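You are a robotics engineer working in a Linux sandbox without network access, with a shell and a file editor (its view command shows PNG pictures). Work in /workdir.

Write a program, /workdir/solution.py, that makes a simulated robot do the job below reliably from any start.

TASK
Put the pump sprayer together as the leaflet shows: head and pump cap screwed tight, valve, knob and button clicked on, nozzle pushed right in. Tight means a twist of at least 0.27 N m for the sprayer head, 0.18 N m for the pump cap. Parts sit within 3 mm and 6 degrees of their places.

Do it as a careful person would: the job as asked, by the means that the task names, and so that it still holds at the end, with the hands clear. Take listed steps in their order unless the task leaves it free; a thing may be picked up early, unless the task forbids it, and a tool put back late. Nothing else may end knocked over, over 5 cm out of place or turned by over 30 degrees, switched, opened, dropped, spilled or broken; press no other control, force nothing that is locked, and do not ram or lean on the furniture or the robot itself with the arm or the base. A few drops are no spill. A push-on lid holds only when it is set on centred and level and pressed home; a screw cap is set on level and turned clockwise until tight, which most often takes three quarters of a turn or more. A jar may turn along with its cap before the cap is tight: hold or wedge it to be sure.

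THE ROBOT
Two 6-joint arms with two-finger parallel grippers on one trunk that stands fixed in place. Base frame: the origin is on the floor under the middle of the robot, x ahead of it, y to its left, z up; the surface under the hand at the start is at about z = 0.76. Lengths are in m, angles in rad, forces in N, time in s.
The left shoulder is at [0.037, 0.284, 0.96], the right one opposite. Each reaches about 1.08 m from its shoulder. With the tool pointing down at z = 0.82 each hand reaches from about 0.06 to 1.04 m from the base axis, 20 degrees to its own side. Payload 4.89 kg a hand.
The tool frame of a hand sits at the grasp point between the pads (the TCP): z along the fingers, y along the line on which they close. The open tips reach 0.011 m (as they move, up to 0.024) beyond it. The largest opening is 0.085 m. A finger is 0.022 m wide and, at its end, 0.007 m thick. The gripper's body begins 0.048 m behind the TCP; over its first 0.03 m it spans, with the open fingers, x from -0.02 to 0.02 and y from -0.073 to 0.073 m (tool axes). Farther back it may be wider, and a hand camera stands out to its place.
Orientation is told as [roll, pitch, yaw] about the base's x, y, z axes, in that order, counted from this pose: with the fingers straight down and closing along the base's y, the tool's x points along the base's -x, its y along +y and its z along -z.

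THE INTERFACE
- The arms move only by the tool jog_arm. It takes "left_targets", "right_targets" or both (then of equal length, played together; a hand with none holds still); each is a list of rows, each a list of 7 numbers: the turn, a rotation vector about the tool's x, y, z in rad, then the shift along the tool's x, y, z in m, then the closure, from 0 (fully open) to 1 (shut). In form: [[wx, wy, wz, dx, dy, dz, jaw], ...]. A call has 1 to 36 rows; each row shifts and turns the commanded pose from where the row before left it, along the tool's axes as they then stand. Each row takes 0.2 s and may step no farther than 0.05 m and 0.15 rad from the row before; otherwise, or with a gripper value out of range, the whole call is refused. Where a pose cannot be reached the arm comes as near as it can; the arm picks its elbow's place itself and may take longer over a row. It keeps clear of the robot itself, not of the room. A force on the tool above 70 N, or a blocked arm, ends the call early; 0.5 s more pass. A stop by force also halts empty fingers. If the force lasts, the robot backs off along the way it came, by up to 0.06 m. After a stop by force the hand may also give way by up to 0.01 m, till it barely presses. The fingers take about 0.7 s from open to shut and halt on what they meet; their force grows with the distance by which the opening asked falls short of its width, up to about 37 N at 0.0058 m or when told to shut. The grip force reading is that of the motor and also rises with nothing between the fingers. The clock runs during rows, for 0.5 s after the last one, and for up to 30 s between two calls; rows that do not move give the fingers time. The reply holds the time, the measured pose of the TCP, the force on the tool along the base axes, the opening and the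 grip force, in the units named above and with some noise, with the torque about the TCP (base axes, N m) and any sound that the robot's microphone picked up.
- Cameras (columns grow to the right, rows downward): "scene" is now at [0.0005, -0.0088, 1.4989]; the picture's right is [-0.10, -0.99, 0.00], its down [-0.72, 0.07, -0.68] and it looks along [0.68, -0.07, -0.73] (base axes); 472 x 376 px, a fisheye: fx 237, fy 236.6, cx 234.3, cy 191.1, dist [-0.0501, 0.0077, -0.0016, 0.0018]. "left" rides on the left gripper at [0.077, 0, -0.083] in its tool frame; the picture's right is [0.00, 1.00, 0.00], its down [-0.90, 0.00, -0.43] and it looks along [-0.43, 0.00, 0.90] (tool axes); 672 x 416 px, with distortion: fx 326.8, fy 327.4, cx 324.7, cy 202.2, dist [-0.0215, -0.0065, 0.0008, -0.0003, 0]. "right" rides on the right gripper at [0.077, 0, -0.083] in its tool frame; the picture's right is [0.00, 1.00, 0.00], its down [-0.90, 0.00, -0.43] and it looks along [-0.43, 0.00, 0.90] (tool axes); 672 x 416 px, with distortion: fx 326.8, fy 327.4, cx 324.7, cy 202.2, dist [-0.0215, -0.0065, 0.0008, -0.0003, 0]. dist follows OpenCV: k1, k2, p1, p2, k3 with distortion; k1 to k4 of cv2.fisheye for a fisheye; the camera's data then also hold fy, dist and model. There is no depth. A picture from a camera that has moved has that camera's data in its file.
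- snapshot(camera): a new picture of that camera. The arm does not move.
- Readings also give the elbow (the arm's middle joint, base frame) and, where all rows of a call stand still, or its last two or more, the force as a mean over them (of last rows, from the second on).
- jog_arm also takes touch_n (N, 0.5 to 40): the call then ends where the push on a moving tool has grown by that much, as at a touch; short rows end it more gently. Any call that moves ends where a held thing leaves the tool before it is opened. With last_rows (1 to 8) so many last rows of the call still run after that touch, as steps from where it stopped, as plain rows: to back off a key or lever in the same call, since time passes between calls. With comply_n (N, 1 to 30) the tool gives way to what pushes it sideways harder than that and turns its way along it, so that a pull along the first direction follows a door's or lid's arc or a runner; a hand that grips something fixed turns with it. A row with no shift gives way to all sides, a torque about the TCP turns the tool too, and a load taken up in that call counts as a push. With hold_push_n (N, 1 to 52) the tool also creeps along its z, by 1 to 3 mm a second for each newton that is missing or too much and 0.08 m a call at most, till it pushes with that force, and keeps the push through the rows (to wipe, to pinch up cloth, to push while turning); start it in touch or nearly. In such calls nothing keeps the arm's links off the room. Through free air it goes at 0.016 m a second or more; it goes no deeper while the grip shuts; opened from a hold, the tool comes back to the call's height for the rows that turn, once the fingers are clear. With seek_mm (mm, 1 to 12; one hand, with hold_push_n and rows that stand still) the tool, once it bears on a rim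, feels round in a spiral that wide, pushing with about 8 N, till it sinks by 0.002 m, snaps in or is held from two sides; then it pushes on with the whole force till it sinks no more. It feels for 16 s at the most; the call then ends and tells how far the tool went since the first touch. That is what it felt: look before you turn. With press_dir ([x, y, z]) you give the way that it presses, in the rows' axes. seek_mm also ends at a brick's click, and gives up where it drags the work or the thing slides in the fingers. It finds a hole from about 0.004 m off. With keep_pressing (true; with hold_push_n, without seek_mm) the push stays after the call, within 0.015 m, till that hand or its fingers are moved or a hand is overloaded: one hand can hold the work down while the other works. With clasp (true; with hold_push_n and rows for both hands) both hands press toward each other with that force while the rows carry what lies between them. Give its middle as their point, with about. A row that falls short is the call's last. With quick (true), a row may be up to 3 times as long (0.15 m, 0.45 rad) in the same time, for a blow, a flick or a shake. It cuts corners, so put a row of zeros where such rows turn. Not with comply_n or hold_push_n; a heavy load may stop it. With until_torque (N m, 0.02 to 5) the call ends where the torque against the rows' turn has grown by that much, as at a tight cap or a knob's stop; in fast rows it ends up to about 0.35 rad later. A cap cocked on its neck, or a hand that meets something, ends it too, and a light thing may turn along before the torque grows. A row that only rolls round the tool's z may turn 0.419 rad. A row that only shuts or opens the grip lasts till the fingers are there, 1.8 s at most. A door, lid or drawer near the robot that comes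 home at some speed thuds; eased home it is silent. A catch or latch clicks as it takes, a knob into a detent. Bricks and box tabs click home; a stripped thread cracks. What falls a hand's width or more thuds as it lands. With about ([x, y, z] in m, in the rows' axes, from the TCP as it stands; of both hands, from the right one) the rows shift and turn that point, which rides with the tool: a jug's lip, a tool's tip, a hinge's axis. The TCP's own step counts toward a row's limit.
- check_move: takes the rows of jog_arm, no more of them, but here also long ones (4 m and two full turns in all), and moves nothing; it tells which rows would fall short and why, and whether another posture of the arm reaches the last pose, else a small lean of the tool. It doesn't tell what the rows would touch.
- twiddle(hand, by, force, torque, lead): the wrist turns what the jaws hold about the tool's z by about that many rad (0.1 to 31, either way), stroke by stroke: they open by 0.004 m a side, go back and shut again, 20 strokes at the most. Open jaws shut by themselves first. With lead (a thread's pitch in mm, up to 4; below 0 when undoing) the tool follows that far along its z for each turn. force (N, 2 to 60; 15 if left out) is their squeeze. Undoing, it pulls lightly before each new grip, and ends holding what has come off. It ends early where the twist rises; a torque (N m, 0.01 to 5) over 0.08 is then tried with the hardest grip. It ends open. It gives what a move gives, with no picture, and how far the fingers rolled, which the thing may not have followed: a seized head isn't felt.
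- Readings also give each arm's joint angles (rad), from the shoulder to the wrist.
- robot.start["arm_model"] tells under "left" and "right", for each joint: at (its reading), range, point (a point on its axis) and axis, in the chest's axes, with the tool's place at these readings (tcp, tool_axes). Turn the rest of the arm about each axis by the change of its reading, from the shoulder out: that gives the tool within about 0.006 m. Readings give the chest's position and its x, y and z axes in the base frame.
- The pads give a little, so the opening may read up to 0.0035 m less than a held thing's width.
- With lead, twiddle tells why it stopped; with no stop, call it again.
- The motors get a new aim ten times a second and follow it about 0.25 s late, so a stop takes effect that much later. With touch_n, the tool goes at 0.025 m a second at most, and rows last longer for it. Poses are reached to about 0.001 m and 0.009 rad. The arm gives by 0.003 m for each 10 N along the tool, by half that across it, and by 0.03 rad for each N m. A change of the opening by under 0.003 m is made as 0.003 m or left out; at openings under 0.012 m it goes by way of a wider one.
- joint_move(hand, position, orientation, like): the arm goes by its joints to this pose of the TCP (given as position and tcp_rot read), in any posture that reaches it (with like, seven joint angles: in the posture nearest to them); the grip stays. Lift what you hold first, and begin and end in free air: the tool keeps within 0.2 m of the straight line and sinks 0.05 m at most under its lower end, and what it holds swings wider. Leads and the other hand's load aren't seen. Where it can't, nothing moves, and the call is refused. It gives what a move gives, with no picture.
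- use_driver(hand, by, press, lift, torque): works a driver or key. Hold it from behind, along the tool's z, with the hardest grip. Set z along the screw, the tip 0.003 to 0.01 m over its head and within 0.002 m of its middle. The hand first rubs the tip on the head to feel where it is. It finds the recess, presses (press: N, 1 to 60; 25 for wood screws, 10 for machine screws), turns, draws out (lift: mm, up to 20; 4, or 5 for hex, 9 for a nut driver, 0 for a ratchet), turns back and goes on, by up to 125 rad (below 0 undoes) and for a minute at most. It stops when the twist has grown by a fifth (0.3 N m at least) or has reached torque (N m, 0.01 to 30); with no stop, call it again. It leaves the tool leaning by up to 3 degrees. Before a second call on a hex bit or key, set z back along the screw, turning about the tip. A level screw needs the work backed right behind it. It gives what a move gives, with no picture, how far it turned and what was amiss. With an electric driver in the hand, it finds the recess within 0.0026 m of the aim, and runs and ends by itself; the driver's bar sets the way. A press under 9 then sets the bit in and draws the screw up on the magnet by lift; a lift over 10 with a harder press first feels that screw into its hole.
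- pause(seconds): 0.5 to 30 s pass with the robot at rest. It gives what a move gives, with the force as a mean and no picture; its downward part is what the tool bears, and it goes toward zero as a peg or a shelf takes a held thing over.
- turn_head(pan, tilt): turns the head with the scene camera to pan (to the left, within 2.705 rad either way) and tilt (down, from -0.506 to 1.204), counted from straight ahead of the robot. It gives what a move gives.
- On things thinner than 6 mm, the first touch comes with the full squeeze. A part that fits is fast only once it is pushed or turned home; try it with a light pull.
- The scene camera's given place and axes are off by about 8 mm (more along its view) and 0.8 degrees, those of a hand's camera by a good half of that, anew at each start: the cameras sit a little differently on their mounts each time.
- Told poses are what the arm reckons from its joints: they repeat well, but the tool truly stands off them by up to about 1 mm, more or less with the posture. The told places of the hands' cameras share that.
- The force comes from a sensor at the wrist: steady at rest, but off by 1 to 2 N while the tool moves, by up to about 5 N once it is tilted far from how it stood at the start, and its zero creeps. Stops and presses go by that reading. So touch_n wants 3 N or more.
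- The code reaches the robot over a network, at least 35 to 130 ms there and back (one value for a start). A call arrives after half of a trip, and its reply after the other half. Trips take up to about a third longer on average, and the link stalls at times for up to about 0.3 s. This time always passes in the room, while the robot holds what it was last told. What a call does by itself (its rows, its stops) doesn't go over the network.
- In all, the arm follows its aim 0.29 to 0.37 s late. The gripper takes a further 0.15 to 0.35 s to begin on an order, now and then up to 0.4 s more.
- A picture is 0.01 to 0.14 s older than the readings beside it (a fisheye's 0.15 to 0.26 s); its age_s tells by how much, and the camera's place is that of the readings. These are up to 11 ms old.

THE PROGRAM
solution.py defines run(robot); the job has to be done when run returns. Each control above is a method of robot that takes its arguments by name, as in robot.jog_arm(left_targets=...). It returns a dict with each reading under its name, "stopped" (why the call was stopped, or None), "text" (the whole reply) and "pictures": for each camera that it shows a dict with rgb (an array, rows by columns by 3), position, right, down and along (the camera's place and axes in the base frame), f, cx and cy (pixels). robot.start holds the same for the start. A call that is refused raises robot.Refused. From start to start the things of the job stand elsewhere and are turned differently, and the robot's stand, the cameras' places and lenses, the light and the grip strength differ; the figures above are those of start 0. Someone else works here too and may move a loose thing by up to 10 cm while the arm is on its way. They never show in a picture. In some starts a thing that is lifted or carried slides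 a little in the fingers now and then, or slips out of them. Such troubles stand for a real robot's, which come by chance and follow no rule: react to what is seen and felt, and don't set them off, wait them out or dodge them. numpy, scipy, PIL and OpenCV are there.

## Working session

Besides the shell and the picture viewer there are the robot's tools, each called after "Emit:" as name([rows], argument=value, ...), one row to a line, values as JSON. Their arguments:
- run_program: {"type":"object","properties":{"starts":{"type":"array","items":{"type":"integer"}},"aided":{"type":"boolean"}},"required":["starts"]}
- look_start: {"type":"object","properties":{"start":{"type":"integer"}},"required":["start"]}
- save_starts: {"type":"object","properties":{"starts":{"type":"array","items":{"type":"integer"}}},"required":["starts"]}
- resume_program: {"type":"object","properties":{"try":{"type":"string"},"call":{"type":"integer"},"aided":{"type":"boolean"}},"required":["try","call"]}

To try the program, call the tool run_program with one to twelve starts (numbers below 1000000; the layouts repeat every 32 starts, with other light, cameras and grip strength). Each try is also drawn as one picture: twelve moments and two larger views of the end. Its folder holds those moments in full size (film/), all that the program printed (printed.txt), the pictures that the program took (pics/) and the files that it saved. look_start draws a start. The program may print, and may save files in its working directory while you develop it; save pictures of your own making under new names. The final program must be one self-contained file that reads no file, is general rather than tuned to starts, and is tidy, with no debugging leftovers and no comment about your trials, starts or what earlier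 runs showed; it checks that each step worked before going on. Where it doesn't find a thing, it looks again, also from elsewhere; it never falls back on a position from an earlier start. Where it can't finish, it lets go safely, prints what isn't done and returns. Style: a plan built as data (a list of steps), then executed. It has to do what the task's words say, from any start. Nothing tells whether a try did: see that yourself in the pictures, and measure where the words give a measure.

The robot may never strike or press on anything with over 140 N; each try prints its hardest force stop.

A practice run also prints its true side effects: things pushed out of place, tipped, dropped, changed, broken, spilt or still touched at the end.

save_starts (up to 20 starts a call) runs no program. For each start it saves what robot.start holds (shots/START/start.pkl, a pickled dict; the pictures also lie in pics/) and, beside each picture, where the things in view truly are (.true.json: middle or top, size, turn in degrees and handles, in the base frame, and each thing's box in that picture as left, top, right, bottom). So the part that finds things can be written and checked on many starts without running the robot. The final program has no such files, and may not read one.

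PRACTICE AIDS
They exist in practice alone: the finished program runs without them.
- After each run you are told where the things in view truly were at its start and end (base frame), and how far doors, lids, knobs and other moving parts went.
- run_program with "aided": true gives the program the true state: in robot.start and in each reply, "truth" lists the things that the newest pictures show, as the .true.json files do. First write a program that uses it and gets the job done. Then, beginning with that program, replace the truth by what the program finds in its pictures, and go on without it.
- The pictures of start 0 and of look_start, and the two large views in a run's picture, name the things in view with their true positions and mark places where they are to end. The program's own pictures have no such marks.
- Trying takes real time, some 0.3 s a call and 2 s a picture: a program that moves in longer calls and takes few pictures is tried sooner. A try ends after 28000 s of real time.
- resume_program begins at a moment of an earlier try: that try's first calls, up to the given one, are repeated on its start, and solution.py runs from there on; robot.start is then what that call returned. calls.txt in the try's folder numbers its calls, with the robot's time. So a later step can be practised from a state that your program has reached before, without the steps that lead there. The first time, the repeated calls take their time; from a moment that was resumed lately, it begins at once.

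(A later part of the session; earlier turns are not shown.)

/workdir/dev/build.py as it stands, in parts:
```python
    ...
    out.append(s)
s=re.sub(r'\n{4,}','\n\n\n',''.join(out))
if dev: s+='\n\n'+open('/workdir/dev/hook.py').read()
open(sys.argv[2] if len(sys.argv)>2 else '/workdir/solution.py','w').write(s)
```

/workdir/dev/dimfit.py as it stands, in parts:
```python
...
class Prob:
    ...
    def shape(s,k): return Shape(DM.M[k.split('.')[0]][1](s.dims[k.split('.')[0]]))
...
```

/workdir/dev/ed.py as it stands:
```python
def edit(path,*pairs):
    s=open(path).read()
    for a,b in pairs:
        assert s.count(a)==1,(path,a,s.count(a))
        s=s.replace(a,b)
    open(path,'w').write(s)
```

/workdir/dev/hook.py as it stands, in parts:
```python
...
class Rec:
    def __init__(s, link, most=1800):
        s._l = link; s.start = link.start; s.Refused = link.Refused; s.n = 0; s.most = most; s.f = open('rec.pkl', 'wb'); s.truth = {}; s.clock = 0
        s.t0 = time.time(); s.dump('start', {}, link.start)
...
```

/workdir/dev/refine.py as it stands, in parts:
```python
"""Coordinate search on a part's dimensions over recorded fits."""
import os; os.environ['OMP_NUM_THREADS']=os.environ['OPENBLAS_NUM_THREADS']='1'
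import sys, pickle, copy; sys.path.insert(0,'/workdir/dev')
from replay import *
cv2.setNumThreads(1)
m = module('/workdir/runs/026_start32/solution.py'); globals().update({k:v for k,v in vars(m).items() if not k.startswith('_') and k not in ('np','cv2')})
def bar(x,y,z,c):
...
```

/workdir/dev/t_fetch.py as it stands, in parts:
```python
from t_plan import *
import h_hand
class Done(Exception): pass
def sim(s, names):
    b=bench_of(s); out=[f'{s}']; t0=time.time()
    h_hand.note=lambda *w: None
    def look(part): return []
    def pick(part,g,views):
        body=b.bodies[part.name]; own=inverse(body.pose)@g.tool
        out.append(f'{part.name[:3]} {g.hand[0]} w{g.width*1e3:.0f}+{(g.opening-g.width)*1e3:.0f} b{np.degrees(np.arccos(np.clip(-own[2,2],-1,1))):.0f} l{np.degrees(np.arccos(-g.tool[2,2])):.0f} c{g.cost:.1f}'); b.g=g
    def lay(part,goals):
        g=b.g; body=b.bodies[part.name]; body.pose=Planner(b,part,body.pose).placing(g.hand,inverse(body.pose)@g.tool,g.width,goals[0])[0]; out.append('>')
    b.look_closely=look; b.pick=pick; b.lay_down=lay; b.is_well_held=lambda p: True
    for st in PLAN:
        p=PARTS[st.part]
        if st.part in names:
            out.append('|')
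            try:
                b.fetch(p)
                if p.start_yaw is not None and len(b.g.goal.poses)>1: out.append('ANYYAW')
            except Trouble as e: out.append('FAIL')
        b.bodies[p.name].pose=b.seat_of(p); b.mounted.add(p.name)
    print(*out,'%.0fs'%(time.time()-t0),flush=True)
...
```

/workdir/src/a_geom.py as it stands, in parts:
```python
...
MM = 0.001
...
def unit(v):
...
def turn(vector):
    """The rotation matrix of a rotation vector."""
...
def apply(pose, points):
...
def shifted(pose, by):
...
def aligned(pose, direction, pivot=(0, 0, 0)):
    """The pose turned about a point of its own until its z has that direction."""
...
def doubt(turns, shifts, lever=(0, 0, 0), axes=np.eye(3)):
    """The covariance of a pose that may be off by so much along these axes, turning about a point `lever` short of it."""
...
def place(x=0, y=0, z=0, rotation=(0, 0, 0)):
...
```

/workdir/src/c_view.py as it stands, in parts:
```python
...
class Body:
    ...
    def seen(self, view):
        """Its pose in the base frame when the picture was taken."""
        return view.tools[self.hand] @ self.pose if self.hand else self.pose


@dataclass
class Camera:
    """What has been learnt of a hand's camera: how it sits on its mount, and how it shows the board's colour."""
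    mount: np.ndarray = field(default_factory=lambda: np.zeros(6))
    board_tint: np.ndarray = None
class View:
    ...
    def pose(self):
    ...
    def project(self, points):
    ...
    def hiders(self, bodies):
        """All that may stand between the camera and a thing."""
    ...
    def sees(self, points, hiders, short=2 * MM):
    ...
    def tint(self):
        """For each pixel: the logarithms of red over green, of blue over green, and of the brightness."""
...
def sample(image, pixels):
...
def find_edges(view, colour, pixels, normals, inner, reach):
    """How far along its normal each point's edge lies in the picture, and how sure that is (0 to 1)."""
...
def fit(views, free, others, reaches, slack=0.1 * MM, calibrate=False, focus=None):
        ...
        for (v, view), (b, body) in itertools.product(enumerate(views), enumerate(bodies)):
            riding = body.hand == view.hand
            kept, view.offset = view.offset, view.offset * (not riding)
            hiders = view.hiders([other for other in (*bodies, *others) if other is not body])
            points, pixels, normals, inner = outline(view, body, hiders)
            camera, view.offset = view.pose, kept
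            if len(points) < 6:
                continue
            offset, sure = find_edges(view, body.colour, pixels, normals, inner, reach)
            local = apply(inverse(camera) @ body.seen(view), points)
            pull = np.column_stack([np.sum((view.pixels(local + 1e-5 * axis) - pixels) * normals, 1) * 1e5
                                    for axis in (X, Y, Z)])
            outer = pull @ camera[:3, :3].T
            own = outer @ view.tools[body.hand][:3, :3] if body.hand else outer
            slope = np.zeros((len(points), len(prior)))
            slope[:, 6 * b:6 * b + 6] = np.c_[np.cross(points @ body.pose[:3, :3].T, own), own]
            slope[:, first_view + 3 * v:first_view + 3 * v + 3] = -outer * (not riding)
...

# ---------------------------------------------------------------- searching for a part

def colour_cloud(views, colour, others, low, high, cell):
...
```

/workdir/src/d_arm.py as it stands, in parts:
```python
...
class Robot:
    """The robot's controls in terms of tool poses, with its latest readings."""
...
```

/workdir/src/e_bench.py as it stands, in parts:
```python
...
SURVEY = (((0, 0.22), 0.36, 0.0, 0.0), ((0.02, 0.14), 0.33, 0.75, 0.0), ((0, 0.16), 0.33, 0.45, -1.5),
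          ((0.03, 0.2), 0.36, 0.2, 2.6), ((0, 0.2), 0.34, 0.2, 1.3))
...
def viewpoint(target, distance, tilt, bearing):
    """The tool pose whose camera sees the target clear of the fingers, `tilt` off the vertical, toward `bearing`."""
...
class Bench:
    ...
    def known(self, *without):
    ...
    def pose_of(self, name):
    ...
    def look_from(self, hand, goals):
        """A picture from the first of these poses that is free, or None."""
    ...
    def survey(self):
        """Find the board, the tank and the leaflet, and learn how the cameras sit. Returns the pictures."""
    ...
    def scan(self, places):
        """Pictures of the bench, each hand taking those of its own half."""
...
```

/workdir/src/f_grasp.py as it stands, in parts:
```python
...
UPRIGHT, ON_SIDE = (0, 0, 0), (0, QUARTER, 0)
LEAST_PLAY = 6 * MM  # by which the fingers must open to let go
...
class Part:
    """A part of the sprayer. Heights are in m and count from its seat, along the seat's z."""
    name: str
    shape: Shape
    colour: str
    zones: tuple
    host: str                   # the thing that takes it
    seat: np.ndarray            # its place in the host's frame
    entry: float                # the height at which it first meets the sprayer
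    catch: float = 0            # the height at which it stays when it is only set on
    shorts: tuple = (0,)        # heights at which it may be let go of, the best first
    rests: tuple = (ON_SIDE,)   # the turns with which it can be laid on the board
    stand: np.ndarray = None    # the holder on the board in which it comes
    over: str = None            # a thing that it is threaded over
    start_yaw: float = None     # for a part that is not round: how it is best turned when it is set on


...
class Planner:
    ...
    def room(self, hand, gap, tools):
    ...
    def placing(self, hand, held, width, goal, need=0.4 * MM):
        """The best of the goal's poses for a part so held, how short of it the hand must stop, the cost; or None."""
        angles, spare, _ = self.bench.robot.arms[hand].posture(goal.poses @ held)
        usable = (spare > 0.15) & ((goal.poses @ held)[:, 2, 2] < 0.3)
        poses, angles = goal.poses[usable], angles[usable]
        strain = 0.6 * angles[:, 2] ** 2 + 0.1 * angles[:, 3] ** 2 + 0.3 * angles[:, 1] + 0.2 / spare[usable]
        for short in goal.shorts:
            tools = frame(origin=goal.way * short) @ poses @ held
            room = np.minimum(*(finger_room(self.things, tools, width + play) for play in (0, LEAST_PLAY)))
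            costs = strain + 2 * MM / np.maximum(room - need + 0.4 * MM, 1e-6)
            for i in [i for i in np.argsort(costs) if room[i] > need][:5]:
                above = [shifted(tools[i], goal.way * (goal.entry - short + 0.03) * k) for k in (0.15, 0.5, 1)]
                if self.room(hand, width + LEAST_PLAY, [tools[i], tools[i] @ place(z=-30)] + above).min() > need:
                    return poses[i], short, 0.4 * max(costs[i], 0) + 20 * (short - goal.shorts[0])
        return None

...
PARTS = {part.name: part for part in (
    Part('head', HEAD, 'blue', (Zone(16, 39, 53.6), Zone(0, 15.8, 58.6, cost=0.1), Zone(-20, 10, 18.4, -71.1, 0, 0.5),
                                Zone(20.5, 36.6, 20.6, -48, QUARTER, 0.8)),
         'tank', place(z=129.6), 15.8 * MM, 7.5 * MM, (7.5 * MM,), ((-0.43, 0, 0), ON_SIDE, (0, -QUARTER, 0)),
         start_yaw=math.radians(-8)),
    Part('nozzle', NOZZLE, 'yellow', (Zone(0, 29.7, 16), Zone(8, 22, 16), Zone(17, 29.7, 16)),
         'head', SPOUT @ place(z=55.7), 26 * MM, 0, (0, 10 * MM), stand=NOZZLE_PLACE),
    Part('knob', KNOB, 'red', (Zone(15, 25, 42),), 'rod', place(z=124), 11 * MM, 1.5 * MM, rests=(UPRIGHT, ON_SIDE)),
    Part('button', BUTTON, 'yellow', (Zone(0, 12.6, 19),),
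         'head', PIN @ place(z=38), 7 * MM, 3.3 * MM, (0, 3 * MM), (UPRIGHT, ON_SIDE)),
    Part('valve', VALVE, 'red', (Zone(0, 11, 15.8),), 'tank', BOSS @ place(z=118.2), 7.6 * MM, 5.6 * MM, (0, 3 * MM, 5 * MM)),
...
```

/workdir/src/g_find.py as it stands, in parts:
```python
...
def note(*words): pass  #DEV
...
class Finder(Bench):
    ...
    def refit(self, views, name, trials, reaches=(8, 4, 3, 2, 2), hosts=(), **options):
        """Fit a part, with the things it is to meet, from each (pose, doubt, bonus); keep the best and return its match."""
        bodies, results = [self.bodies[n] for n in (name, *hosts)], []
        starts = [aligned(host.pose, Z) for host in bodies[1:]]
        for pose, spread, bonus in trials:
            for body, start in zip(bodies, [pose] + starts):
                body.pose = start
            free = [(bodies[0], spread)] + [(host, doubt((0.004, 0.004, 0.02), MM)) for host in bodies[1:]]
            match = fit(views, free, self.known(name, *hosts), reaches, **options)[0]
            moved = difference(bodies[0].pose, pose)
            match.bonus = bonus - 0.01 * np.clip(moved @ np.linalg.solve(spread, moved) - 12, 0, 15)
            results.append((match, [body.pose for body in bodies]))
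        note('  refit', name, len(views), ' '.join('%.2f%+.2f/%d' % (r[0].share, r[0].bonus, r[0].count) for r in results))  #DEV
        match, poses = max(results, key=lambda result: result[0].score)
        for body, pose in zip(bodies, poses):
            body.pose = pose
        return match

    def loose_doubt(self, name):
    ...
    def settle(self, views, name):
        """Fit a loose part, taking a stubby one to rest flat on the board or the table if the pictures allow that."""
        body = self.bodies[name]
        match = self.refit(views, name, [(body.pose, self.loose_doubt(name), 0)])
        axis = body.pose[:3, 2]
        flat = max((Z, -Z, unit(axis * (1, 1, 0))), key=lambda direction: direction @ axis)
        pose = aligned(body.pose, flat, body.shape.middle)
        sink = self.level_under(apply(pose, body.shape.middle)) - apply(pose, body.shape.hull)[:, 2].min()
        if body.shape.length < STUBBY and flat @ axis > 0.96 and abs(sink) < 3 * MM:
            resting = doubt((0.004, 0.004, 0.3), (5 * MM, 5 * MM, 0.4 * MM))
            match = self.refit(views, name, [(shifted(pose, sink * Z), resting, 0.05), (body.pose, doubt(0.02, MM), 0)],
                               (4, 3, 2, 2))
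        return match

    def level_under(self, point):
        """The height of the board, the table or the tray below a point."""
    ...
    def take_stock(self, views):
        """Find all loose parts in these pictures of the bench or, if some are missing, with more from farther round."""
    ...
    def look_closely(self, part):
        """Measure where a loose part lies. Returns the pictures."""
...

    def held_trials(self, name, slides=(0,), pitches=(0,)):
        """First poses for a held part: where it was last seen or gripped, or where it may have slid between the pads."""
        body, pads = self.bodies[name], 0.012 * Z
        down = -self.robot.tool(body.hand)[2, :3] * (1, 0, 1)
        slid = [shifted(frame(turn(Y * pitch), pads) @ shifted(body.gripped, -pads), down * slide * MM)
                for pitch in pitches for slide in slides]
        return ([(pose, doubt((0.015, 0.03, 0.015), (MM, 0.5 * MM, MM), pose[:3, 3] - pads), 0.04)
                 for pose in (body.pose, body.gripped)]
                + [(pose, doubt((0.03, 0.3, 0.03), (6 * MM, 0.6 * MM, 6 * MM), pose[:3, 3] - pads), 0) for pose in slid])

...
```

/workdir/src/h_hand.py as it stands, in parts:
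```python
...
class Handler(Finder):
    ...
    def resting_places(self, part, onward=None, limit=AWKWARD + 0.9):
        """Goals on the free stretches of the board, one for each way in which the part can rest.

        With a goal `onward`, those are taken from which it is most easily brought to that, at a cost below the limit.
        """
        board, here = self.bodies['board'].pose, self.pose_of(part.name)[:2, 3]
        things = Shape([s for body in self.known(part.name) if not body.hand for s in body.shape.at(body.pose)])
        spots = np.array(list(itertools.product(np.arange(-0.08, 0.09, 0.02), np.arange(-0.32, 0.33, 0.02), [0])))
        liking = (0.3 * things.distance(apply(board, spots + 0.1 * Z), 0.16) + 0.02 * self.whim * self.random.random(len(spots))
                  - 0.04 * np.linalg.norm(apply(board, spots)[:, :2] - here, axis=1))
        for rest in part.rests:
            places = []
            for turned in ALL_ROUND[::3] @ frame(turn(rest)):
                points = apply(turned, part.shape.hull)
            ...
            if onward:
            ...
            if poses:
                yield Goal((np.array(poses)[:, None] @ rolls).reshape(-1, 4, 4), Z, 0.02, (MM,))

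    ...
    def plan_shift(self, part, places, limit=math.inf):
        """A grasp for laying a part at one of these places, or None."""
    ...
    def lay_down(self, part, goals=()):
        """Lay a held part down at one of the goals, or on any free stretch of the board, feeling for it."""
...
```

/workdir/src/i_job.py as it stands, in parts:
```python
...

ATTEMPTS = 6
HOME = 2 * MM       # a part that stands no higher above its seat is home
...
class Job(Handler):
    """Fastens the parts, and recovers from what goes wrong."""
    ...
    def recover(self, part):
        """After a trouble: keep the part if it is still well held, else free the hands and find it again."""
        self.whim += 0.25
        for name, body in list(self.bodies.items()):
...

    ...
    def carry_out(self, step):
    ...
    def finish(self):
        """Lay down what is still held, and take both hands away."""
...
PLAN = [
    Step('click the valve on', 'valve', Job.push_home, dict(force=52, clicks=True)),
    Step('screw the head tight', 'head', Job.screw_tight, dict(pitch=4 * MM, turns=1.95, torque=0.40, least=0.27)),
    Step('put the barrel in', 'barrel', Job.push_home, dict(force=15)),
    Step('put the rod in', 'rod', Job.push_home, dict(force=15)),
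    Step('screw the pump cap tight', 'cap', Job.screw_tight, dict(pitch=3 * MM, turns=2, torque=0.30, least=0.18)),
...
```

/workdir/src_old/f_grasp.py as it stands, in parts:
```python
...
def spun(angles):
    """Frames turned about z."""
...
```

```bash
cd /workdir; cat > /tmp/e.py <<'E'
import sys; sys.path.insert(0,'dev')
from ed import edit
edit('src/c_view.py',
('''        return view.tools[self.hand] @ self.pose if self.hand else self.pose
''','''        return view.tools[self.hand] @ self.pose if self.hand else self.pose

    @property
    def telling_colour(self):
        """The colour that sets it off from what is behind it: grey does that only against the bench."""
        return None if self.hand and self.colour == 'grey' else self.colour
'''),
('find_edges(view, body.colour, pixels','find_edges(view, body.telling_colour, pixels'),
('''# ---------------------------------------------------------------- searching for a part
''','''def hollowness(views, pose, rim, others):
    """From -1 to 1, whether there is a dark hole within this radius on a part's underside; 0 if that is not in view."""
    ring = spun(np.arange(8) * math.pi / 4)[:, :3, 0]
    points, darker = apply(pose, np.vstack([MM * ring, rim * ring])), []
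    for view in views:
        if unit(pose[:3, 3] - view.pose[:3, 3]) @ pose[:3, 2] > 0.45 and view.sees(points, view.hiders(others)).mean() > 0.8:
            light = sample(view.tint(), view.project(points))[:, 2]
            darker.append(np.median(light[8:]) - np.median(light[:8]))
    return np.clip(max(darker, default=0.25) / 0.25 - 1, -1, 1)


# ---------------------------------------------------------------- searching for a part
'''))
edit('src/f_grasp.py',
('''    start_yaw: float = None ''','''    rim: float = None           # the radius of the face round the hole in its underside, by which its ends are told apart
    start_yaw: float = None '''),
('''            for i in [i for i in np.argsort(costs) if room[i] > need][:5]:
''','''            best = [i for i in np.argsort(costs) if room[i] > need][:24]
            for i in itertools.islice((i for i in best if self.room(hand, width + LEAST_PLAY, [tools[i]])[0] > need), 6):
'''),
('[tools[i], tools[i] @ place(z=-30)] + above','[tools[i] @ place(z=-30)] + above'),
("1.5 * MM, rests=(UPRIGHT, ON_SIDE)),","1.5 * MM,\n         rests=(UPRIGHT, ON_SIDE), rim=6.5 * MM),"),
("(0, 3 * MM), (UPRIGHT, ON_SIDE)),","(0, 3 * MM), (UPRIGHT, ON_SIDE), rim=6.5 * MM),"))
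edit('src/g_find.py',
('''            results.append((match, [body.pose for body in bodies]))
''','''            if PARTS[name].rim and not bodies[0].hand:
                match.bonus += 0.15 * hollowness(views, bodies[0].pose, PARTS[name].rim, self.known(name))
            results.append((match, [body.pose for body in bodies]))
'''),
('''            self.refit(views, name, [(body.pose, self.loose_doubt(name), 0)])
            trials = [(pose, doubt(0.3, 0.01), 0.02''','''            self.refit(views, name, [(body.pose, self.loose_doubt(name), 0)])
            if UPRIGHT in part.rests and abs(body.pose[2, 2]) < 0.7:
                views += self.look_end_on(hand, body)
            trials = [(pose, doubt(0.3, 0.01), 0.02'''),
('''    def held_trials(''','''    def look_end_on(self, hand, body):
        """A picture of one end of a part that lies on its side, if the hand can get there."""
        middle, along = apply(body.pose, body.shape.middle), math.atan2(body.pose[1, 2], body.pose[0, 2])
        view = self.look_from(hand, [viewpoint(middle, 0.2, tilt, along + end + off) for tilt in (0.85, 0.7)
                                     for off in (0, 0.35, -0.35, 0.6, -0.6) for end in (0, math.pi)])
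        return [view] if view else []

    def held_trials('''))
edit('src/i_job.py',('ATTEMPTS = 6','ATTEMPTS = 9'),('self.whim += 0.25','self.whim = min(self.whim + 0.25, 1)'))
edit('dev/build.py',("if dev: s+=","import os\nif os.environ.get('EXTRA'): s+='\\n\\n'+open(os.environ['EXTRA']).read()\nif dev: s+="))
E
python /tmp/e.py; cat > dev/x_disorder.py <<'E'
# ---- practice only: lay the parts down in other ways first, forget them, then do the job
def run(robot, job_run=run):
    job = Job(Robot(robot))
    job.take_stock(job.survey()); note('=====', 'disorder', job)
    rng = np.random.default_rng(int(abs(robot.start['left_position'][0]) * 1e6) + int(robot.start['pictures']['left']['rgb'].sum()))
    for name in DISORDER(rng):
        part = PARTS[name]
        for rest in WAYS(rng, name):
            try:
                views = job.look_closely(part)
                shift = job.plan_shift(part, job.resting_places(replace(part, rests=(rest,))))
                note('  lay', name, rest, bool(shift))
                if shift:
                    job.pick(part, shift, views); job.lay_down(part, [shift.goal])
            except Trouble as trouble:
                note('TROUBLE in disorder', name, trouble)
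                try: job.recover(part)
                except Trouble: pass
                if part.name in job.bodies and job.bodies[name].hand: job.lay_down(part)
    for name, body in list(job.bodies.items()):
        if name in PARTS:
            note('  left', name, body.pose[:3, 3] * 1e3, '%.2f' % body.pose[2, 2]); del job.bodies[name]
    job.take_stock(job.scan(SURVEY))
    for name in ('valve', 'cap', 'knob', 'button'):
        part = PARTS[name]
        try:
            job.look_closely(part)
        except Trouble as trouble:
            note('TROUBLE look', name, trouble)
    try:
        for step in PLAN:
            note('=====', step.text, job)
            job.carry_out(step)
    except Trouble as trouble:
        print(f'Stopped: {trouble}')
    job.finish()
DISORDER = lambda rng: ('cap', 'knob', 'button')
WAYS = lambda rng, name: (ON_SIDE, (math.pi, 0, 0))[:1 + (rng.random() < 0.65)]
E
cd dev; cat > t_flip.py <<'E'
from t_fetch import *
E
python - <<'E'
s=open('/workdir/dev/t_fetch.py').read()
s=s.replace("    for st in PLAN:\n","""    if os.environ.get('FLIP'):
        for n in names:
            body=b.bodies[n]; body.pose=aligned(body.pose,{'u':-Z,'s':turn(Z*s)@X}[os.environ['FLIP']],body.shape.middle)
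            body.pose=shifted(body.pose,Z*(b.level_under(apply(body.pose,body.shape.middle))-apply(body.pose,body.shape.hull)[:,2].min()))
    for st in PLAN:
""").replace("import h_hand","import h_hand, os")
open('/workdir/dev/t_fetch.py','w').write(s)
E
rm t_flip.py; (FLIP=u timeout 550 python t_fetch.py valve,cap,knob,button 33 34 35 36 37 38 > /tmp/a.txt 2>&1 & FLIP=s timeout 550 python t_fetch.py cap,knob,button 33 34 35 36 37 38 > /tmp/b.txt 2>&1; wait); cat /tmp/a.txt /tmp/b.txt
```

```text
33 | FAIL | cap l w43+18 b135 l45 c3.1 > cap r w43+18 b75 l15 c1.2 | kno r w42+18 b135 l45 c3.4 > kno r w42+18 b75 l15 c1.4 | FAIL 62s
34 | bar r w24+18 b75 l13 c1.4 > FAIL | cap r w43+18 b135 l45 c2.8 > cap r w43+18 b75 l15 c1.1 | kno r w42+18 b135 l45 c3.3 > kno r w42+18 b75 l15 c1.3 | FAIL 71s
35 | bar l w24+18 b60 l31 c2.3 > bar l w24+18 b75 l15 c1.5 > bar l w24+18 b75 l15 c1.5 > bar l w24+18 b75 l15 c1.5 > FAIL | cap r w43+18 b135 l45 c3.0 > cap r w43+18 b75 l15 c1.1 | kno r w42+18 b135 l45 c3.5 > kno r w42+18 b75 l15 c1.6 | FAIL 144s
36 | bar l w24+18 b75 l15 c1.4 > FAIL | cap r w43+18 b135 l45 c2.9 > cap r w43+18 b75 l15 c1.2 | kno r w42+18 b135 l45 c3.3 > kno r w42+18 b75 l15 c1.4 | FAIL 77s
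37 | FAIL | cap r w43+18 b135 l45 c3.1 > cap r w43+18 b75 l15 c1.1 | kno r w42+18 b135 l45 c3.4 > kno r w42+18 b75 l15 c1.4 | FAIL 49s
38 | FAIL | cap r w43+18 b135 l45 c3.0 > cap r w43+18 b75 l15 c1.1 | kno r w42+18 b120 l60 c3.5 > kno r w42+18 b75 l15 c1.4 | FAIL 56s
33 | cap r w43+18 b90 l0 c1.5 | kno r w42+18 b75 l15 c1.5 | but l w19+18 b75 l15 c2.2 1s
34 | cap r w43+18 b75 l15 c1.4 | kno r w42+18 b75 l15 c1.7 | but l w19+18 b75 l15 c2.6 2s
35 | cap l w43+18 b75 l15 c1.5 | kno r w42+18 b75 l15 c1.7 | but l w19+18 b75 l15 c2.5 2s
36 | cap r w43+18 b75 l15 c1.3 | kno r w42+18 b75 l15 c1.5 | but l w19+18 b90 l15 c2.8 1s
37 | cap r w43+18 b75 l15 c1.3 | kno r w42+18 b75 l15 c1.5 | but l w19+18 b90 l0 c1.8 1s
38 | cap l w43+18 b90 l0 c1.6 | kno r w42+18 b75 l15 c1.4 | but l w19+18 b90 l0 c2.0 2s
```

```bash
cd /workdir; cat > /tmp/e.py <<'E'
import sys; sys.path.insert(0,'dev')
from ed import edit
edit('src/h_hand.py',
('''        board, here = self.bodies['board'].pose, self.pose_of(part.name)[:2, 3]
''','''        board, here = self.bodies['board'].pose, self.pose_of(part.name)[:2, 3]
        upside_down = self.pose_of(part.name)[2, 2] < -0.7  # to turn it over, the fingers lean and reach below it
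'''),
("Z, 0.02, (MM,))","Z, 0.02, (MM, 4 * MM, 7 * MM)[:1 + 2 * upside_down])"))
E
python /tmp/e.py; cd dev;  (FLIP=u timeout 550 python t_fetch.py valve,button 33 34 35 36 37 38 > /tmp/a.txt 2>&1 & FLIP=u timeout 550 python t_fetch.py valve,button 39 40 41 42 43 44 > /tmp/b.txt 2>&1; wait); cat /tmp/a.txt /tmp/b.txt
```

```text
33 | val l w16+18 b120 l60 c4.4 > val r w16+18 b75 l15 c2.9 | but l w19+7 b120 l60 c4.7 > but r w19+18 b90 l0 c1.9 15s
34 | val l w16+18 b120 l60 c4.5 > val r w16+18 b90 l0 c2.7 | but r w19+18 b120 l60 c4.2 > but r w19+18 b90 l0 c1.8 14s
35 | bar l w24+18 b60 l31 c2.3 > val l w16+18 b120 l60 c4.6 > val l w16+18 b75 l15 c3.0 | but r w19+18 b135 l45 c4.2 > but r w19+18 b90 l0 c2.2 34s
36 | val l w16+18 b120 l60 c4.6 > val l w16+18 b45 l45 c3.2 | but l w19+18 b135 l45 c4.1 > but r w19+18 b90 l0 c1.8 18s
37 | val l w16+18 b120 l60 c4.4 > val r w16+18 b75 l15 c2.8 | but l w19+18 b135 l45 c3.9 > but r w19+18 b90 l0 c1.8 14s
38 | val l w16+18 b120 l60 c4.6 > val r w16+18 b75 l15 c2.7 | but l w19+18 b120 l60 c3.9 > but r w19+18 b90 l0 c1.9 12s
39 | val l w16+18 b120 l60 c4.5 > val r w16+18 b75 l15 c2.7 | but l w19+18 b120 l60 c3.9 > but r w19+18 b90 l0 c1.9 12s
40 | val r w16+18 b120 l60 c4.5 > val r w16+18 b75 l15 c2.9 | but r w19+18 b120 l60 c4.1 > but r w19+18 b90 l0 c2.1 14s
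41 | val l w16+18 b120 l60 c4.4 > val r w16+18 b75 l15 c2.8 | but l w19+18 b120 l60 c4.0 > but r w19+18 b90 l0 c1.8 15s
42 | val r w16+18 b120 l60 c4.6 > val r w16+18 b75 l15 c2.7 | but r w19+18 b120 l60 c4.0 > but r w19+18 b90 l0 c2.0 12s
43 | val l w16+18 b120 l60 c4.5 > val r w16+18 b75 l15 c2.9 | but r w19+18 b135 l45 c4.3 > but r w19+18 b90 l0 c2.2 22s
44 | val l w16+12 b120 l60 c4.7 > val r w16+18 b75 l15 c2.8 | but l w19+18 b135 l45 c4.1 > but r w19+18 b90 l0 c1.8 15s
```

```bash
cd /workdir; python - <<'E'
import sys; sys.path.insert(0,'dev')
from ed import edit
edit('dev/x_disorder.py',
("job.resting_places(replace(part, rests=(rest,))))","(replace(g, shorts=(MM, 4 * MM, 7 * MM)) for g in job.resting_places(replace(part, rests=(rest,)))))"),
("DISORDER = lambda rng: ('cap', 'knob', 'button')","DISORDER = lambda rng: ('cap', 'knob', 'button', 'valve')[:3 + (rng.random() < 0.4)]"),
("[:1 + (rng.random() < 0.65)]","[name == 'valve':1 + (name == 'valve' or rng.random() < 0.65)]"))
edit('dev/hook.py',('> 3000','> 6000'),('most=1800','most=2200'))
E
EXTRA=dev/x_disorder.py python dev/build.py dev; python -c "import solution"
```

```text
(no output)
```

Emit:
run_program(starts=[50,51,53,54,55,56,57,58,60,61,62,63], aided=true)

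```text
start 50: the program ran to its end; ended at 1821 s after 590 calls; force stops 0; side effects: none; picture: runs/031_start50/film.png
truly, at the start (base frame, m): pump barrel middle [0.589, -0.018, 0.785], turned -69.0 degrees; piston rod middle [0.695, 0.26, 0.835], turned -90.0 degrees; spray nozzle middle [0.584, 0.232, 0.786], turned 180.0 degrees; relief valve middle [0.631, 0.115, 0.776], turned 174.0 degrees; sprayer head middle [0.69, -0.272, 0.815], turned -90.0 degrees; pump cap middle [0.613, -0.263, 0.78], turned 163.0 degrees; pump knob middle [0.63, -0.395, 0.783], turned -4.0 degrees; thumb button middle [0.542, 0.165, 0.775], turned -82.0 degrees; sprayer tank middle [0.68, -0.05, 0.84], turned -90.0 degrees; sprayer board middle [0.635, -0.05, 0.816], turned -90.0 degrees; sprayer leaflet middle [0.958, -0.41, 0.893], turned -85.0 degrees
truly, at the end (base frame, m): pump barrel middle [0.681, -0.05, 0.869], turned 70.0 degrees; piston rod middle [0.681, -0.05, 0.93], turned 155.0 degrees; spray nozzle middle [0.584, 0.232, 0.786], turned -178.0 degrees; relief valve middle [0.64, -0.05, 0.889], turned 160.0 degrees; sprayer head middle [0.681, -0.062, 0.902], turned -88.0 degrees; pump cap middle [0.695, -0.371, 0.78], turned 51.0 degrees; pump knob middle [0.576, -0.371, 0.783], turned 116.0 degrees; thumb button middle [0.555, -0.149, 0.777], turned -90.0 degrees
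truly, parts that move: trigger turns from 0 (shut) to 22 (open) degrees: -0 at the start, -0 to -0 on the way, -0 at the end; nozzle turns from 0 (shut) to 90 (open) degrees: 0 at the start, 0 to 0 on the way, 0 at the end
screw the pump cap tight: the cap does not go on
screw the pump cap tight: the cap does not go on
screw the pump cap tight: the cap does not go on
screw the pump cap tight: the cap does not go on
screw the pump cap tight: the cap does not go on
screw the pump cap tight: the cap does not go on
screw the pump cap tight: the cap does not go on
screw the pump cap tight: the cap does not go on
screw the pump cap tight: the cap does not go on
Stopped: gave up after 9 attempts

start 51: the program ran to its end; ended at 1470 s after 517 calls; force stops 0; side effects: none; picture: runs/031_start51/film.png
truly, at the start (base frame, m): pump barrel middle [0.567, 0.0, 0.78], turned 150.0 degrees; piston rod middle [0.695, 0.26, 0.835], turned -90.0 degrees; spray nozzle middle [0.584, 0.232, 0.786], turned 180.0 degrees; relief valve middle [0.648, 0.075, 0.776], turned 68.0 degrees; sprayer head middle [0.704, -0.346, 0.794], turned 144.0 degrees; pump cap middle [0.619, -0.2, 0.78], turned -114.0 degrees; pump knob middle [0.532, -0.362, 0.783], turned 93.0 degrees; thumb button middle [0.631, 0.157, 0.775], turned 36.0 degrees; sprayer tank middle [0.68, -0.05, 0.84], turned -90.0 degrees; sprayer board middle [0.635, -0.05, 0.816], turned -90.0 degrees; sprayer leaflet middle [0.928, -0.41, 0.893], turned -85.0 degrees
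truly, at the end (base frame, m): piston rod middle [0.68, -0.051, 0.93], turned -108.0 degrees; spray nozzle middle [0.678, 0.013, 0.925], turned -178.0 degrees; relief valve middle [0.64, -0.05, 0.889], turned -176.0 degrees; sprayer head middle [0.68, -0.062, 0.902], turned -88.0 degrees; pump cap middle [0.68, -0.05, 0.952], turned 41.0 degrees; pump knob middle [0.68, -0.051, 1.001], turned -71.0 degrees; thumb button middle [0.682, -0.105, 0.943], turned -18.0 degrees
truly, parts that move: trigger turns from 0 (shut) to 22 (open) degrees: -0 at the start, -0 to -0 on the way, -0 at the end

start 53: the program ran to its end; ended at 1800 s after 576 calls; force stops 0; side effects: none; picture: runs/031_start53/film.png
truly, at the start (base frame, m): pump barrel middle [0.707, -0.133, 0.78], turned -163.0 degrees; piston rod middle [0.845, 0.21, 0.835], turned -90.0 degrees; spray nozzle middle [0.734, 0.182, 0.786], turned 180.0 degrees; relief valve middle [0.799, 0.004, 0.776], turned -123.0 degrees; sprayer head middle [0.86, -0.425, 0.794], turned -85.0 degrees; pump cap middle [0.759, -0.317, 0.78], turned -108.0 degrees; pump knob middle [0.718, -0.428, 0.783], turned 85.0 degrees; thumb button middle [0.776, 0.086, 0.775], turned 47.0 degrees
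truly, at the end (base frame, m): pump barrel middle [0.829, -0.101, 0.869], turned 121.0 degrees; piston rod middle [0.829, -0.101, 0.93], turned -122.0 degrees; spray nozzle middle [0.734, 0.182, 0.786], turned -178.0 degrees; relief valve middle [0.789, -0.101, 0.888], turned -147.0 degrees; sprayer head middle [0.83, -0.113, 0.902], turned -89.0 degrees; pump cap middle [0.694, -0.16, 0.78], turned 176.0 degrees; pump knob middle [0.725, -0.401, 0.789], turned 91.0 degrees; thumb button middle [0.725, 0.1, 0.775], turned -4.0 degrees
truly, parts that move: trigger turns from 0 (shut) to 22 (open) degrees: -0 at the start, -0 to -0 on the way, -0 at the end
screw the pump cap tight: the cap does not go on
screw the pump cap tight: the cap does not go on
screw the pump cap tight: the cap does not go on
screw the pump cap tight: the cap does not go on
screw the pump cap tight: the cap does not go on
screw the pump cap tight: the cap does not go on
screw the pump cap tight: the cap does not go on
screw the pump cap tight: the cap does not go on
screw the pump cap tight: the left arm did not arrive: stopped in row 9 (left hand): the held thing left the tool; the commanded pose is now the measured one
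Stopped: gave up after 9 attempts

start 54: the program ran to its end; ended at 1729 s after 611 calls; force stops 0; side effects: none; picture: runs/031_start54/film.png
truly, at the start (base frame, m): pump barrel middle [0.6, 0.113, 0.78], turned 87.0 degrees; piston rod middle [0.695, 0.31, 0.835], turned -90.0 degrees; spray nozzle middle [0.584, 0.282, 0.786], turned 180.0 degrees; relief valve middle [0.534, 0.139, 0.776], turned -27.0 degrees; sprayer head middle [0.668, -0.3, 0.794], turned -78.0 degrees; pump cap middle [0.564, -0.173, 0.78], turned -99.0 degrees; pump knob middle [0.567, -0.331, 0.783], turned -25.0 degrees; thumb button middle [0.641, 0.217, 0.775], turned -124.0 degrees; sprayer leaflet middle [0.893, -0.353, 0.893], turned -90.0 degrees; sprayer tank middle [0.68, 0.0, 0.84], turned -90.0 degrees; sprayer board middle [0.635, 0.0, 0.816], turned -90.0 degrees
truly, at the end (base frame, m): piston rod middle [0.68, -0.001, 0.93], turned -120.0 degrees; spray nozzle middle [0.679, 0.062, 0.925], turned -180.0 degrees; relief valve middle [0.64, 0.0, 0.889], turned -119.0 degrees; sprayer head middle [0.68, -0.012, 0.902], turned -90.0 degrees; pump cap middle [0.68, 0.0, 0.952], turned 45.0 degrees; pump knob middle [0.68, -0.001, 1.001], turned 170.0 degrees; thumb button middle [0.68, -0.055, 0.943], turned -87.0 degrees
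truly, parts that move: trigger turns from 0 (shut) to 22 (open) degrees: -0 at the start, -0 to -0 on the way, -0 at the end
click the knob on: the right arm did not arrive: stopped in row 8 (right hand): the held thing left the tool; the commanded pose is now the measured one

start 55: the program ran to its end; ended at 1254 s after 371 calls; force stops 4, the hardest at 99 N; side effects: sprayer bottle tipped; picture: runs/031_start55/film.png
truly, at the start (base frame, m): pump barrel middle [0.652, 0.105, 0.78], turned 103.0 degrees; piston rod middle [0.795, 0.36, 0.835], turned -90.0 degrees; spray nozzle middle [0.683, 0.333, 0.786], turned -180.0 degrees; relief valve middle [0.655, 0.2, 0.776], turned -69.0 degrees; sprayer head middle [0.75, -0.143, 0.794], turned -86.0 degrees; pump cap middle [0.657, -0.103, 0.78], turned -176.0 degrees; pump knob middle [0.617, -0.232, 0.783], turned 93.0 degrees; thumb button middle [0.712, 0.221, 0.775], turned 83.0 degrees
truly, at the end (base frame, m): pump barrel middle [0.65, 0.113, 0.78], turned 103.0 degrees; relief valve middle [0.751, -0.219, 0.855], turned -124.0 degrees; sprayer head middle [0.745, -0.196, 0.818], turned 62.0 degrees; pump cap middle [0.654, -0.044, 0.79], turned 90.0 degrees; pump knob middle [0.673, -0.262, 0.783], turned 64.0 degrees; thumb button middle [0.726, -0.375, 0.769], turned -10.0 degrees
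truly, parts that move: trigger turns from 0 (shut) to 22 (open) degrees: -0 at the start, -0 to -0 on the way, -0 at the end
screw the head tight: the head is not on its seat
screw the head tight: the head does not go on
screw the head tight: the head does not go on
screw the head tight: the right arm did not arrive: stopped in row 10 (right hand): the force on the tool passed its limit at 99 N (the readings are from after the stop); the commanded pose is now the measured one
screw the head tight: the right arm did not arrive: stopped in row 8 (right hand): the force on the tool passed its limit at 84 N (the readings are from after the stop); the commanded pose is now the measured one
screw the head tight: the right arm did not arrive: stopped in row 17 (right hand): the force on the tool passed its limit at 80 N (the readings are from after the stop); the commanded pose is now the measured one
screw the head tight: the right arm did not arrive: stopped in row 17 (right hand): the held thing left the tool; the commanded pose is now the measured one
screw the head tight: the left arm did not arrive: stopped in row 31 (left hand): the force on the tool passed its limit at 83 N (the readings are from after the stop); the commanded pose is now the measured one
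screw the head tight: the left arm did not arrive: stopped in row 9 (left hand): the held thing left the tool; the commanded pose is now the measured one
Stopped: gave up after 9 attempts

start 56: the program ran to its end; ended at 1577 s after 561 calls; force stops 0; side effects: none; picture: runs/031_start56/film.png
truly, at the start (base frame, m): pump barrel middle [0.859, 0.223, 0.78], turned 167.0 degrees; piston rod middle [0.795, 0.26, 0.835], turned -90.0 degrees; spray nozzle middle [0.684, 0.232, 0.786], turned 180.0 degrees; relief valve middle [0.731, 0.052, 0.776], turned 175.0 degrees; sprayer head middle [0.767, -0.35, 0.794], turned 115.0 degrees; pump cap middle [0.675, -0.105, 0.78], turned -2.0 degrees; pump knob middle [0.649, -0.323, 0.783], turned -78.0 degrees; thumb button middle [0.712, 0.137, 0.775], turned 76.0 degrees; sprayer tank middle [0.78, -0.05, 0.84], turned -90.0 degrees; sprayer board middle [0.735, -0.05, 0.816], turned -90.0 degrees
truly, at the end (base frame, m): piston rod middle [0.781, -0.051, 0.93], turned -119.0 degrees; spray nozzle middle [0.78, 0.012, 0.925], turned -178.0 degrees; relief valve middle [0.741, -0.051, 0.889], turned 147.0 degrees; sprayer head middle [0.782, -0.063, 0.902], turned -89.0 degrees; pump cap middle [0.781, -0.051, 0.952], turned 79.0 degrees; pump knob middle [0.781, -0.051, 1.001], turned -85.0 degrees; thumb button middle [0.783, -0.106, 0.943], turned 10.0 degrees
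truly, parts that move: trigger turns from 0 (shut) to 22 (open) degrees: -0 at the start, -0 to -0 on the way, -0 at the end
screw the head tight: a move was refused: row 1 steps farther than a row can; nothing moved

start 57: the program ran to its end; ended at 682 s after 212 calls; force stops 0; side effects: none; picture: runs/031_start57/film.png
truly, at the start (base frame, m): pump barrel middle [0.588, 0.01, 0.78], turned 135.0 degrees; piston rod middle [0.695, 0.26, 0.835], turned -90.0 degrees; spray nozzle middle [0.584, 0.232, 0.786], turned 180.0 degrees; relief valve middle [0.53, 0.106, 0.776], turned -17.0 degrees; sprayer head middle [0.615, -0.309, 0.794], turned -78.0 degrees; pump cap middle [0.523, -0.222, 0.78], turned 39.0 degrees; pump knob middle [0.521, -0.311, 0.783], turned 177.0 degrees; thumb button middle [0.513, 0.15, 0.775], turned -66.0 degrees; sprayer tank middle [0.68, -0.05, 0.84], turned -90.0 degrees; sprayer board middle [0.635, -0.05, 0.816], turned -90.0 degrees; sprayer leaflet middle [0.92, -0.407, 0.893], turned -87.0 degrees
truly, at the end (base frame, m): pump barrel middle [0.588, 0.01, 0.78], turned 135.0 degrees; piston rod middle [0.695, 0.26, 0.835], turned -90.0 degrees; spray nozzle middle [0.584, 0.232, 0.786], turned 180.0 degrees; relief valve middle [0.639, -0.05, 0.889], turned -178.0 degrees; sprayer head middle [0.678, -0.062, 0.91], turned -98.0 degrees; pump cap middle [0.575, -0.167, 0.79], turned 90.0 degrees; pump knob middle [0.654, -0.171, 0.789], turned -135.0 degrees; thumb button middle [0.556, 0.15, 0.777], turned 91.0 degrees; sprayer tank middle [0.679, -0.05, 0.84], turned -90.0 degrees; sprayer board middle [0.635, -0.05, 0.816], turned -90.0 degrees; microfibre cloth middle [0.928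, -0.001, 0.775], its own corners [[0.872, 0.062, 0.768], [0.869, 0.053, 0.774], [0.861, 0.051, 0.78], [0.877, 0.062, 0.785]], 28% lying open; tray middle [0.963, -0.035, 0.772], turned -90.0 degrees; sprayer leaflet middle [0.92, -0.407, 0.893], turned -87.0 degrees; spray head middle [1.077, 0.026, 0.89], turned -178.0 degrees; spray bottle middle [1.079, 0.026, 0.853], turned -178.0 degrees
screw the head tight: the head is not on its seat
screw the head tight: no free way for the right arm
screw the head tight: no free way for the right arm
screw the head tight: no free way for the right arm
screw the head tight: no free way for the right arm
screw the head tight: no free way for the right arm
screw the head tight: no free way for the right arm
screw the head tight: no free way for the right arm
screw the head tight: no free way for the right arm
Stopped: gave up after 9 attempts
 ~~~~~~~~~~^^
  File "solution.py", line 2157, in finish
    self.park(hand)
    ~~~~~~~~~^^^^^^
  File "solution.py", line 1079, in park
    self.travel(hand, self.parking(hand), make_way=False)
    ~~~~~~~~~~~^^^^^^^^^^^^^^^^^^^^^^^^^^^^^^^^^^^^^^^^^^
  File "solution.py", line 1098, in travel
    raise Trouble(f'no free way for the {hand} arm')
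<run_path>.Trouble: no free way for the right arm

start 58: the program did not end by itself; ended at 49 s after 26 calls; force stops 0; side effects: none; picture: runs/031_start58/film.png
truly, at the start (base frame, m): pump barrel middle [0.628, 0.118, 0.78], turned 8.0 degrees; piston rod middle [0.795, 0.36, 0.835], turned -90.0 degrees; spray nozzle middle [0.683, 0.332, 0.786], turned -180.0 degrees; relief valve middle [0.801, 0.149, 0.776], turned 49.0 degrees; sprayer head middle [0.813, -0.21, 0.795], turned 33.0 degrees; pump cap middle [0.604, -0.079, 0.778], turned 38.0 degrees; pump knob middle [0.612, -0.193, 0.783], turned 47.0 degrees; thumb button middle [0.649, 0.245, 0.775], turned 106.0 degrees; sprayer tank middle [0.78, 0.05, 0.84], turned -90.0 degrees; sprayer board middle [0.735, 0.05, 0.816], turned -90.0 degrees
truly, at the end (base frame, m): pump barrel middle [0.628, 0.118, 0.78], turned 8.0 degrees; piston rod middle [0.795, 0.36, 0.835], turned -90.0 degrees; spray nozzle middle [0.683, 0.332, 0.786], turned -180.0 degrees; relief valve middle [0.801, 0.149, 0.776], turned 49.0 degrees; sprayer head middle [0.813, -0.21, 0.795], turned 33.0 degrees; pump cap middle [0.604, -0.079, 0.778], turned 38.0 degrees; pump knob middle [0.612, -0.193, 0.783], turned 47.0 degrees; thumb button middle [0.649, 0.245, 0.775], turned 106.0 degrees; sprayer tank middle [0.78, 0.05, 0.84], turned -90.0 degrees; sprayer board middle [0.735, 0.05, 0.816], turned -90.0 degrees; sprayer leaflet middle [1.005, -0.325, 0.893], turned -92.0 degrees

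start 60: the program ran to its end; ended at 483 s after 143 calls; force stops 0; side effects: none; picture: runs/031_start60/film.png
truly, at the start (base frame, m): pump barrel middle [0.613, 0.08, 0.78], turned 63.0 degrees; piston rod middle [0.795, 0.31, 0.835], turned -90.0 degrees; spray nozzle middle [0.684, 0.282, 0.786], turned 180.0 degrees; relief valve middle [0.717, 0.17, 0.776], turned -85.0 degrees; sprayer head middle [0.767, -0.155, 0.794], turned -152.0 degrees; pump cap middle [0.652, -0.121, 0.78], turned 65.0 degrees; pump knob middle [0.657, -0.194, 0.783], turned 75.0 degrees; thumb button middle [0.652, 0.222, 0.775], turned -45.0 degrees; sprayer tank middle [0.78, 0.0, 0.84], turned -90.0 degrees; sprayer board middle [0.735, 0.0, 0.816], turned -90.0 degrees
truly, at the end (base frame, m): pump barrel middle [0.613, 0.08, 0.78], turned 63.0 degrees; spray nozzle middle [0.684, 0.282, 0.786], turned 180.0 degrees; relief valve middle [0.715, 0.169, 0.776], turned -157.0 degrees; sprayer head middle [0.767, -0.155, 0.794], turned -152.0 degrees; pump cap middle [0.718, -0.322, 0.78], turned 89.0 degrees; pump knob middle [0.656, -0.22, 0.783], turned 85.0 degrees; thumb button middle [0.656, -0.109, 0.777], turned -92.0 degrees; sprayer tank middle [0.78, 0.0, 0.84], turned -90.0 degrees; sprayer board middle [0.735, 0.0, 0.816], turned -90.0 degrees; microfibre cloth middle [1.028, 0.049, 0.775], its own corners [[0.972, 0.112, 0.768], [0.969, 0.103, 0.774], [0.961, 0.101, 0.78], [0.977, 0.112, 0.785]], 28% lying open; tray middle [1.064, 0.015, 0.772], turned -90.0 degrees
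), planner.cost, planner.short * 1e3), len(grasp.after))  #DEV
                                                                                                                                                                                                                                                                                      ~~~~~~~~~^^^^^^^^^^^^^^^^^^^
ValueError: math domain error

start 61: the program ran to its end; ended at 1608 s after 575 calls; force stops 0; side effects: none; picture: runs/031_start61/film.png
truly, at the start (base frame, m): pump barrel middle [0.591, 0.257, 0.78], turned 49.0 degrees; piston rod middle [0.695, 0.21, 0.835], turned -90.0 degrees; spray nozzle middle [0.584, 0.182, 0.786], turned 180.0 degrees; relief valve middle [0.611, 0.016, 0.776], turned -154.0 degrees; sprayer head middle [0.676, -0.413, 0.794], turned 169.0 degrees; pump cap middle [0.62, -0.26, 0.78], turned 33.0 degrees; pump knob middle [0.542, -0.317, 0.783], turned -176.0 degrees; thumb button middle [0.636, 0.13, 0.775], turned 59.0 degrees; sprayer leaflet middle [0.889, -0.46, 0.893], turned -92.0 degrees; sprayer tank middle [0.68, -0.1, 0.84], turned -90.0 degrees; sprayer board middle [0.635, -0.1, 0.816], turned -90.0 degrees
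truly, at the end (base frame, m): piston rod middle [0.68, -0.101, 0.93], turned -104.0 degrees; spray nozzle middle [0.678, -0.038, 0.925], turned -179.0 degrees; relief valve middle [0.64, -0.1, 0.889], turned -155.0 degrees; sprayer head middle [0.68, -0.113, 0.902], turned -88.0 degrees; pump cap middle [0.68, -0.101, 0.952], turned 35.0 degrees; pump knob middle [0.68, -0.101, 1.001], turned 96.0 degrees; thumb button middle [0.682, -0.156, 0.943], turned -119.0 degrees
truly, parts that move: trigger turns from 0 (shut) to 22 (open) degrees: -0 at the start, -0 to -0 on the way, -0 at the end; nozzle turns from 0 (shut) to 90 (open) degrees: 0 at the start, 0 to 0 on the way, 0 at the end
screw the head tight: the head is not on its seat
click the button on: the right arm did not arrive: stopped in row 13 (right hand): the held thing left the tool; the commanded pose is now the measured one

start 62: the program ran to its end; ended at 1873 s after 653 calls; force stops 0; side effects: none; picture: runs/031_start62/film.png
truly, at the start (base frame, m): pump barrel middle [0.718, 0.359, 0.78], turned 79.0 degrees; piston rod middle [0.745, 0.31, 0.835], turned -90.0 degrees; spray nozzle middle [0.634, 0.282, 0.786], turned 180.0 degrees; relief valve middle [0.646, 0.115, 0.776], turned 51.0 degrees; sprayer head middle [0.779, -0.301, 0.794], turned 104.0 degrees; pump cap middle [0.742, -0.135, 0.78], turned -51.0 degrees; pump knob middle [0.668, -0.324, 0.783], turned 20.0 degrees; thumb button middle [0.695, 0.234, 0.775], turned -143.0 degrees; sprayer tank middle [0.73, 0.0, 0.84], turned -90.0 degrees; sprayer board middle [0.685, 0.0, 0.816], turned -90.0 degrees; sprayer leaflet middle [0.967, -0.355, 0.893], turned -93.0 degrees
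truly, at the end (base frame, m): piston rod middle [0.73, 0.0, 0.93], turned -112.0 degrees; spray nozzle middle [0.768, -0.05, 0.925], turned -141.0 degrees; relief valve middle [0.69, 0.001, 0.889], turned -18.0 degrees; sprayer head middle [0.723, 0.009, 0.902], turned 127.0 degrees; pump cap middle [0.73, 0.0, 0.952], turned -170.0 degrees; pump knob middle [0.73, 0.0, 1.001], turned 25.0 degrees; thumb button middle [0.697, 0.044, 0.943], turned -99.0 degrees
truly, parts that move: trigger turns from 0 (shut) to 22 (open) degrees: -0 at the start, -0 to -0 on the way, -0 at the end; nozzle turns from 0 (shut) to 90 (open) degrees: 0 at the start, 0 to 0 on the way, 0 at the end
screw the pump cap tight: the cap has moved

start 63: the program ran to its end; ended at 1577 s after 556 calls; force stops 0; side effects: none; picture: runs/031_start63/film.png
truly, at the start (base frame, m): pump barrel middle [0.543, -0.052, 0.781], turned -103.0 degrees; piston rod middle [0.695, 0.26, 0.835], turned -90.0 degrees; spray nozzle middle [0.584, 0.232, 0.786], turned 180.0 degrees; relief valve middle [0.544, 0.062, 0.776], turned -59.0 degrees; sprayer head middle [0.651, -0.389, 0.794], turned 169.0 degrees; pump cap middle [0.604, -0.195, 0.78], turned 107.0 degrees; pump knob middle [0.517, -0.235, 0.783], turned 158.0 degrees; thumb button middle [0.622, 0.137, 0.775], turned 102.0 degrees; sprayer tank middle [0.68, -0.05, 0.84], turned -90.0 degrees; sprayer board middle [0.635, -0.05, 0.816], turned -90.0 degrees; sprayer leaflet middle [0.903, -0.408, 0.893], turned -87.0 degrees
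truly, at the end (base frame, m): piston rod middle [0.68, -0.05, 0.93], turned -104.0 degrees; spray nozzle middle [0.682, 0.013, 0.925], turned 177.0 degrees; relief valve middle [0.64, -0.05, 0.888], turned -153.0 degrees; sprayer head middle [0.679, -0.062, 0.902], turned -92.0 degrees; pump cap middle [0.68, -0.05, 0.952], turned 162.0 degrees; pump knob middle [0.68, -0.05, 1.001], turned 117.0 degrees; thumb button middle [0.678, -0.105, 0.943], turned -23.0 degrees
truly, parts that move: trigger turns from 0 (shut) to 22 (open) degrees: -0 at the start, -0 to -0 on the way, -0 at the end
```

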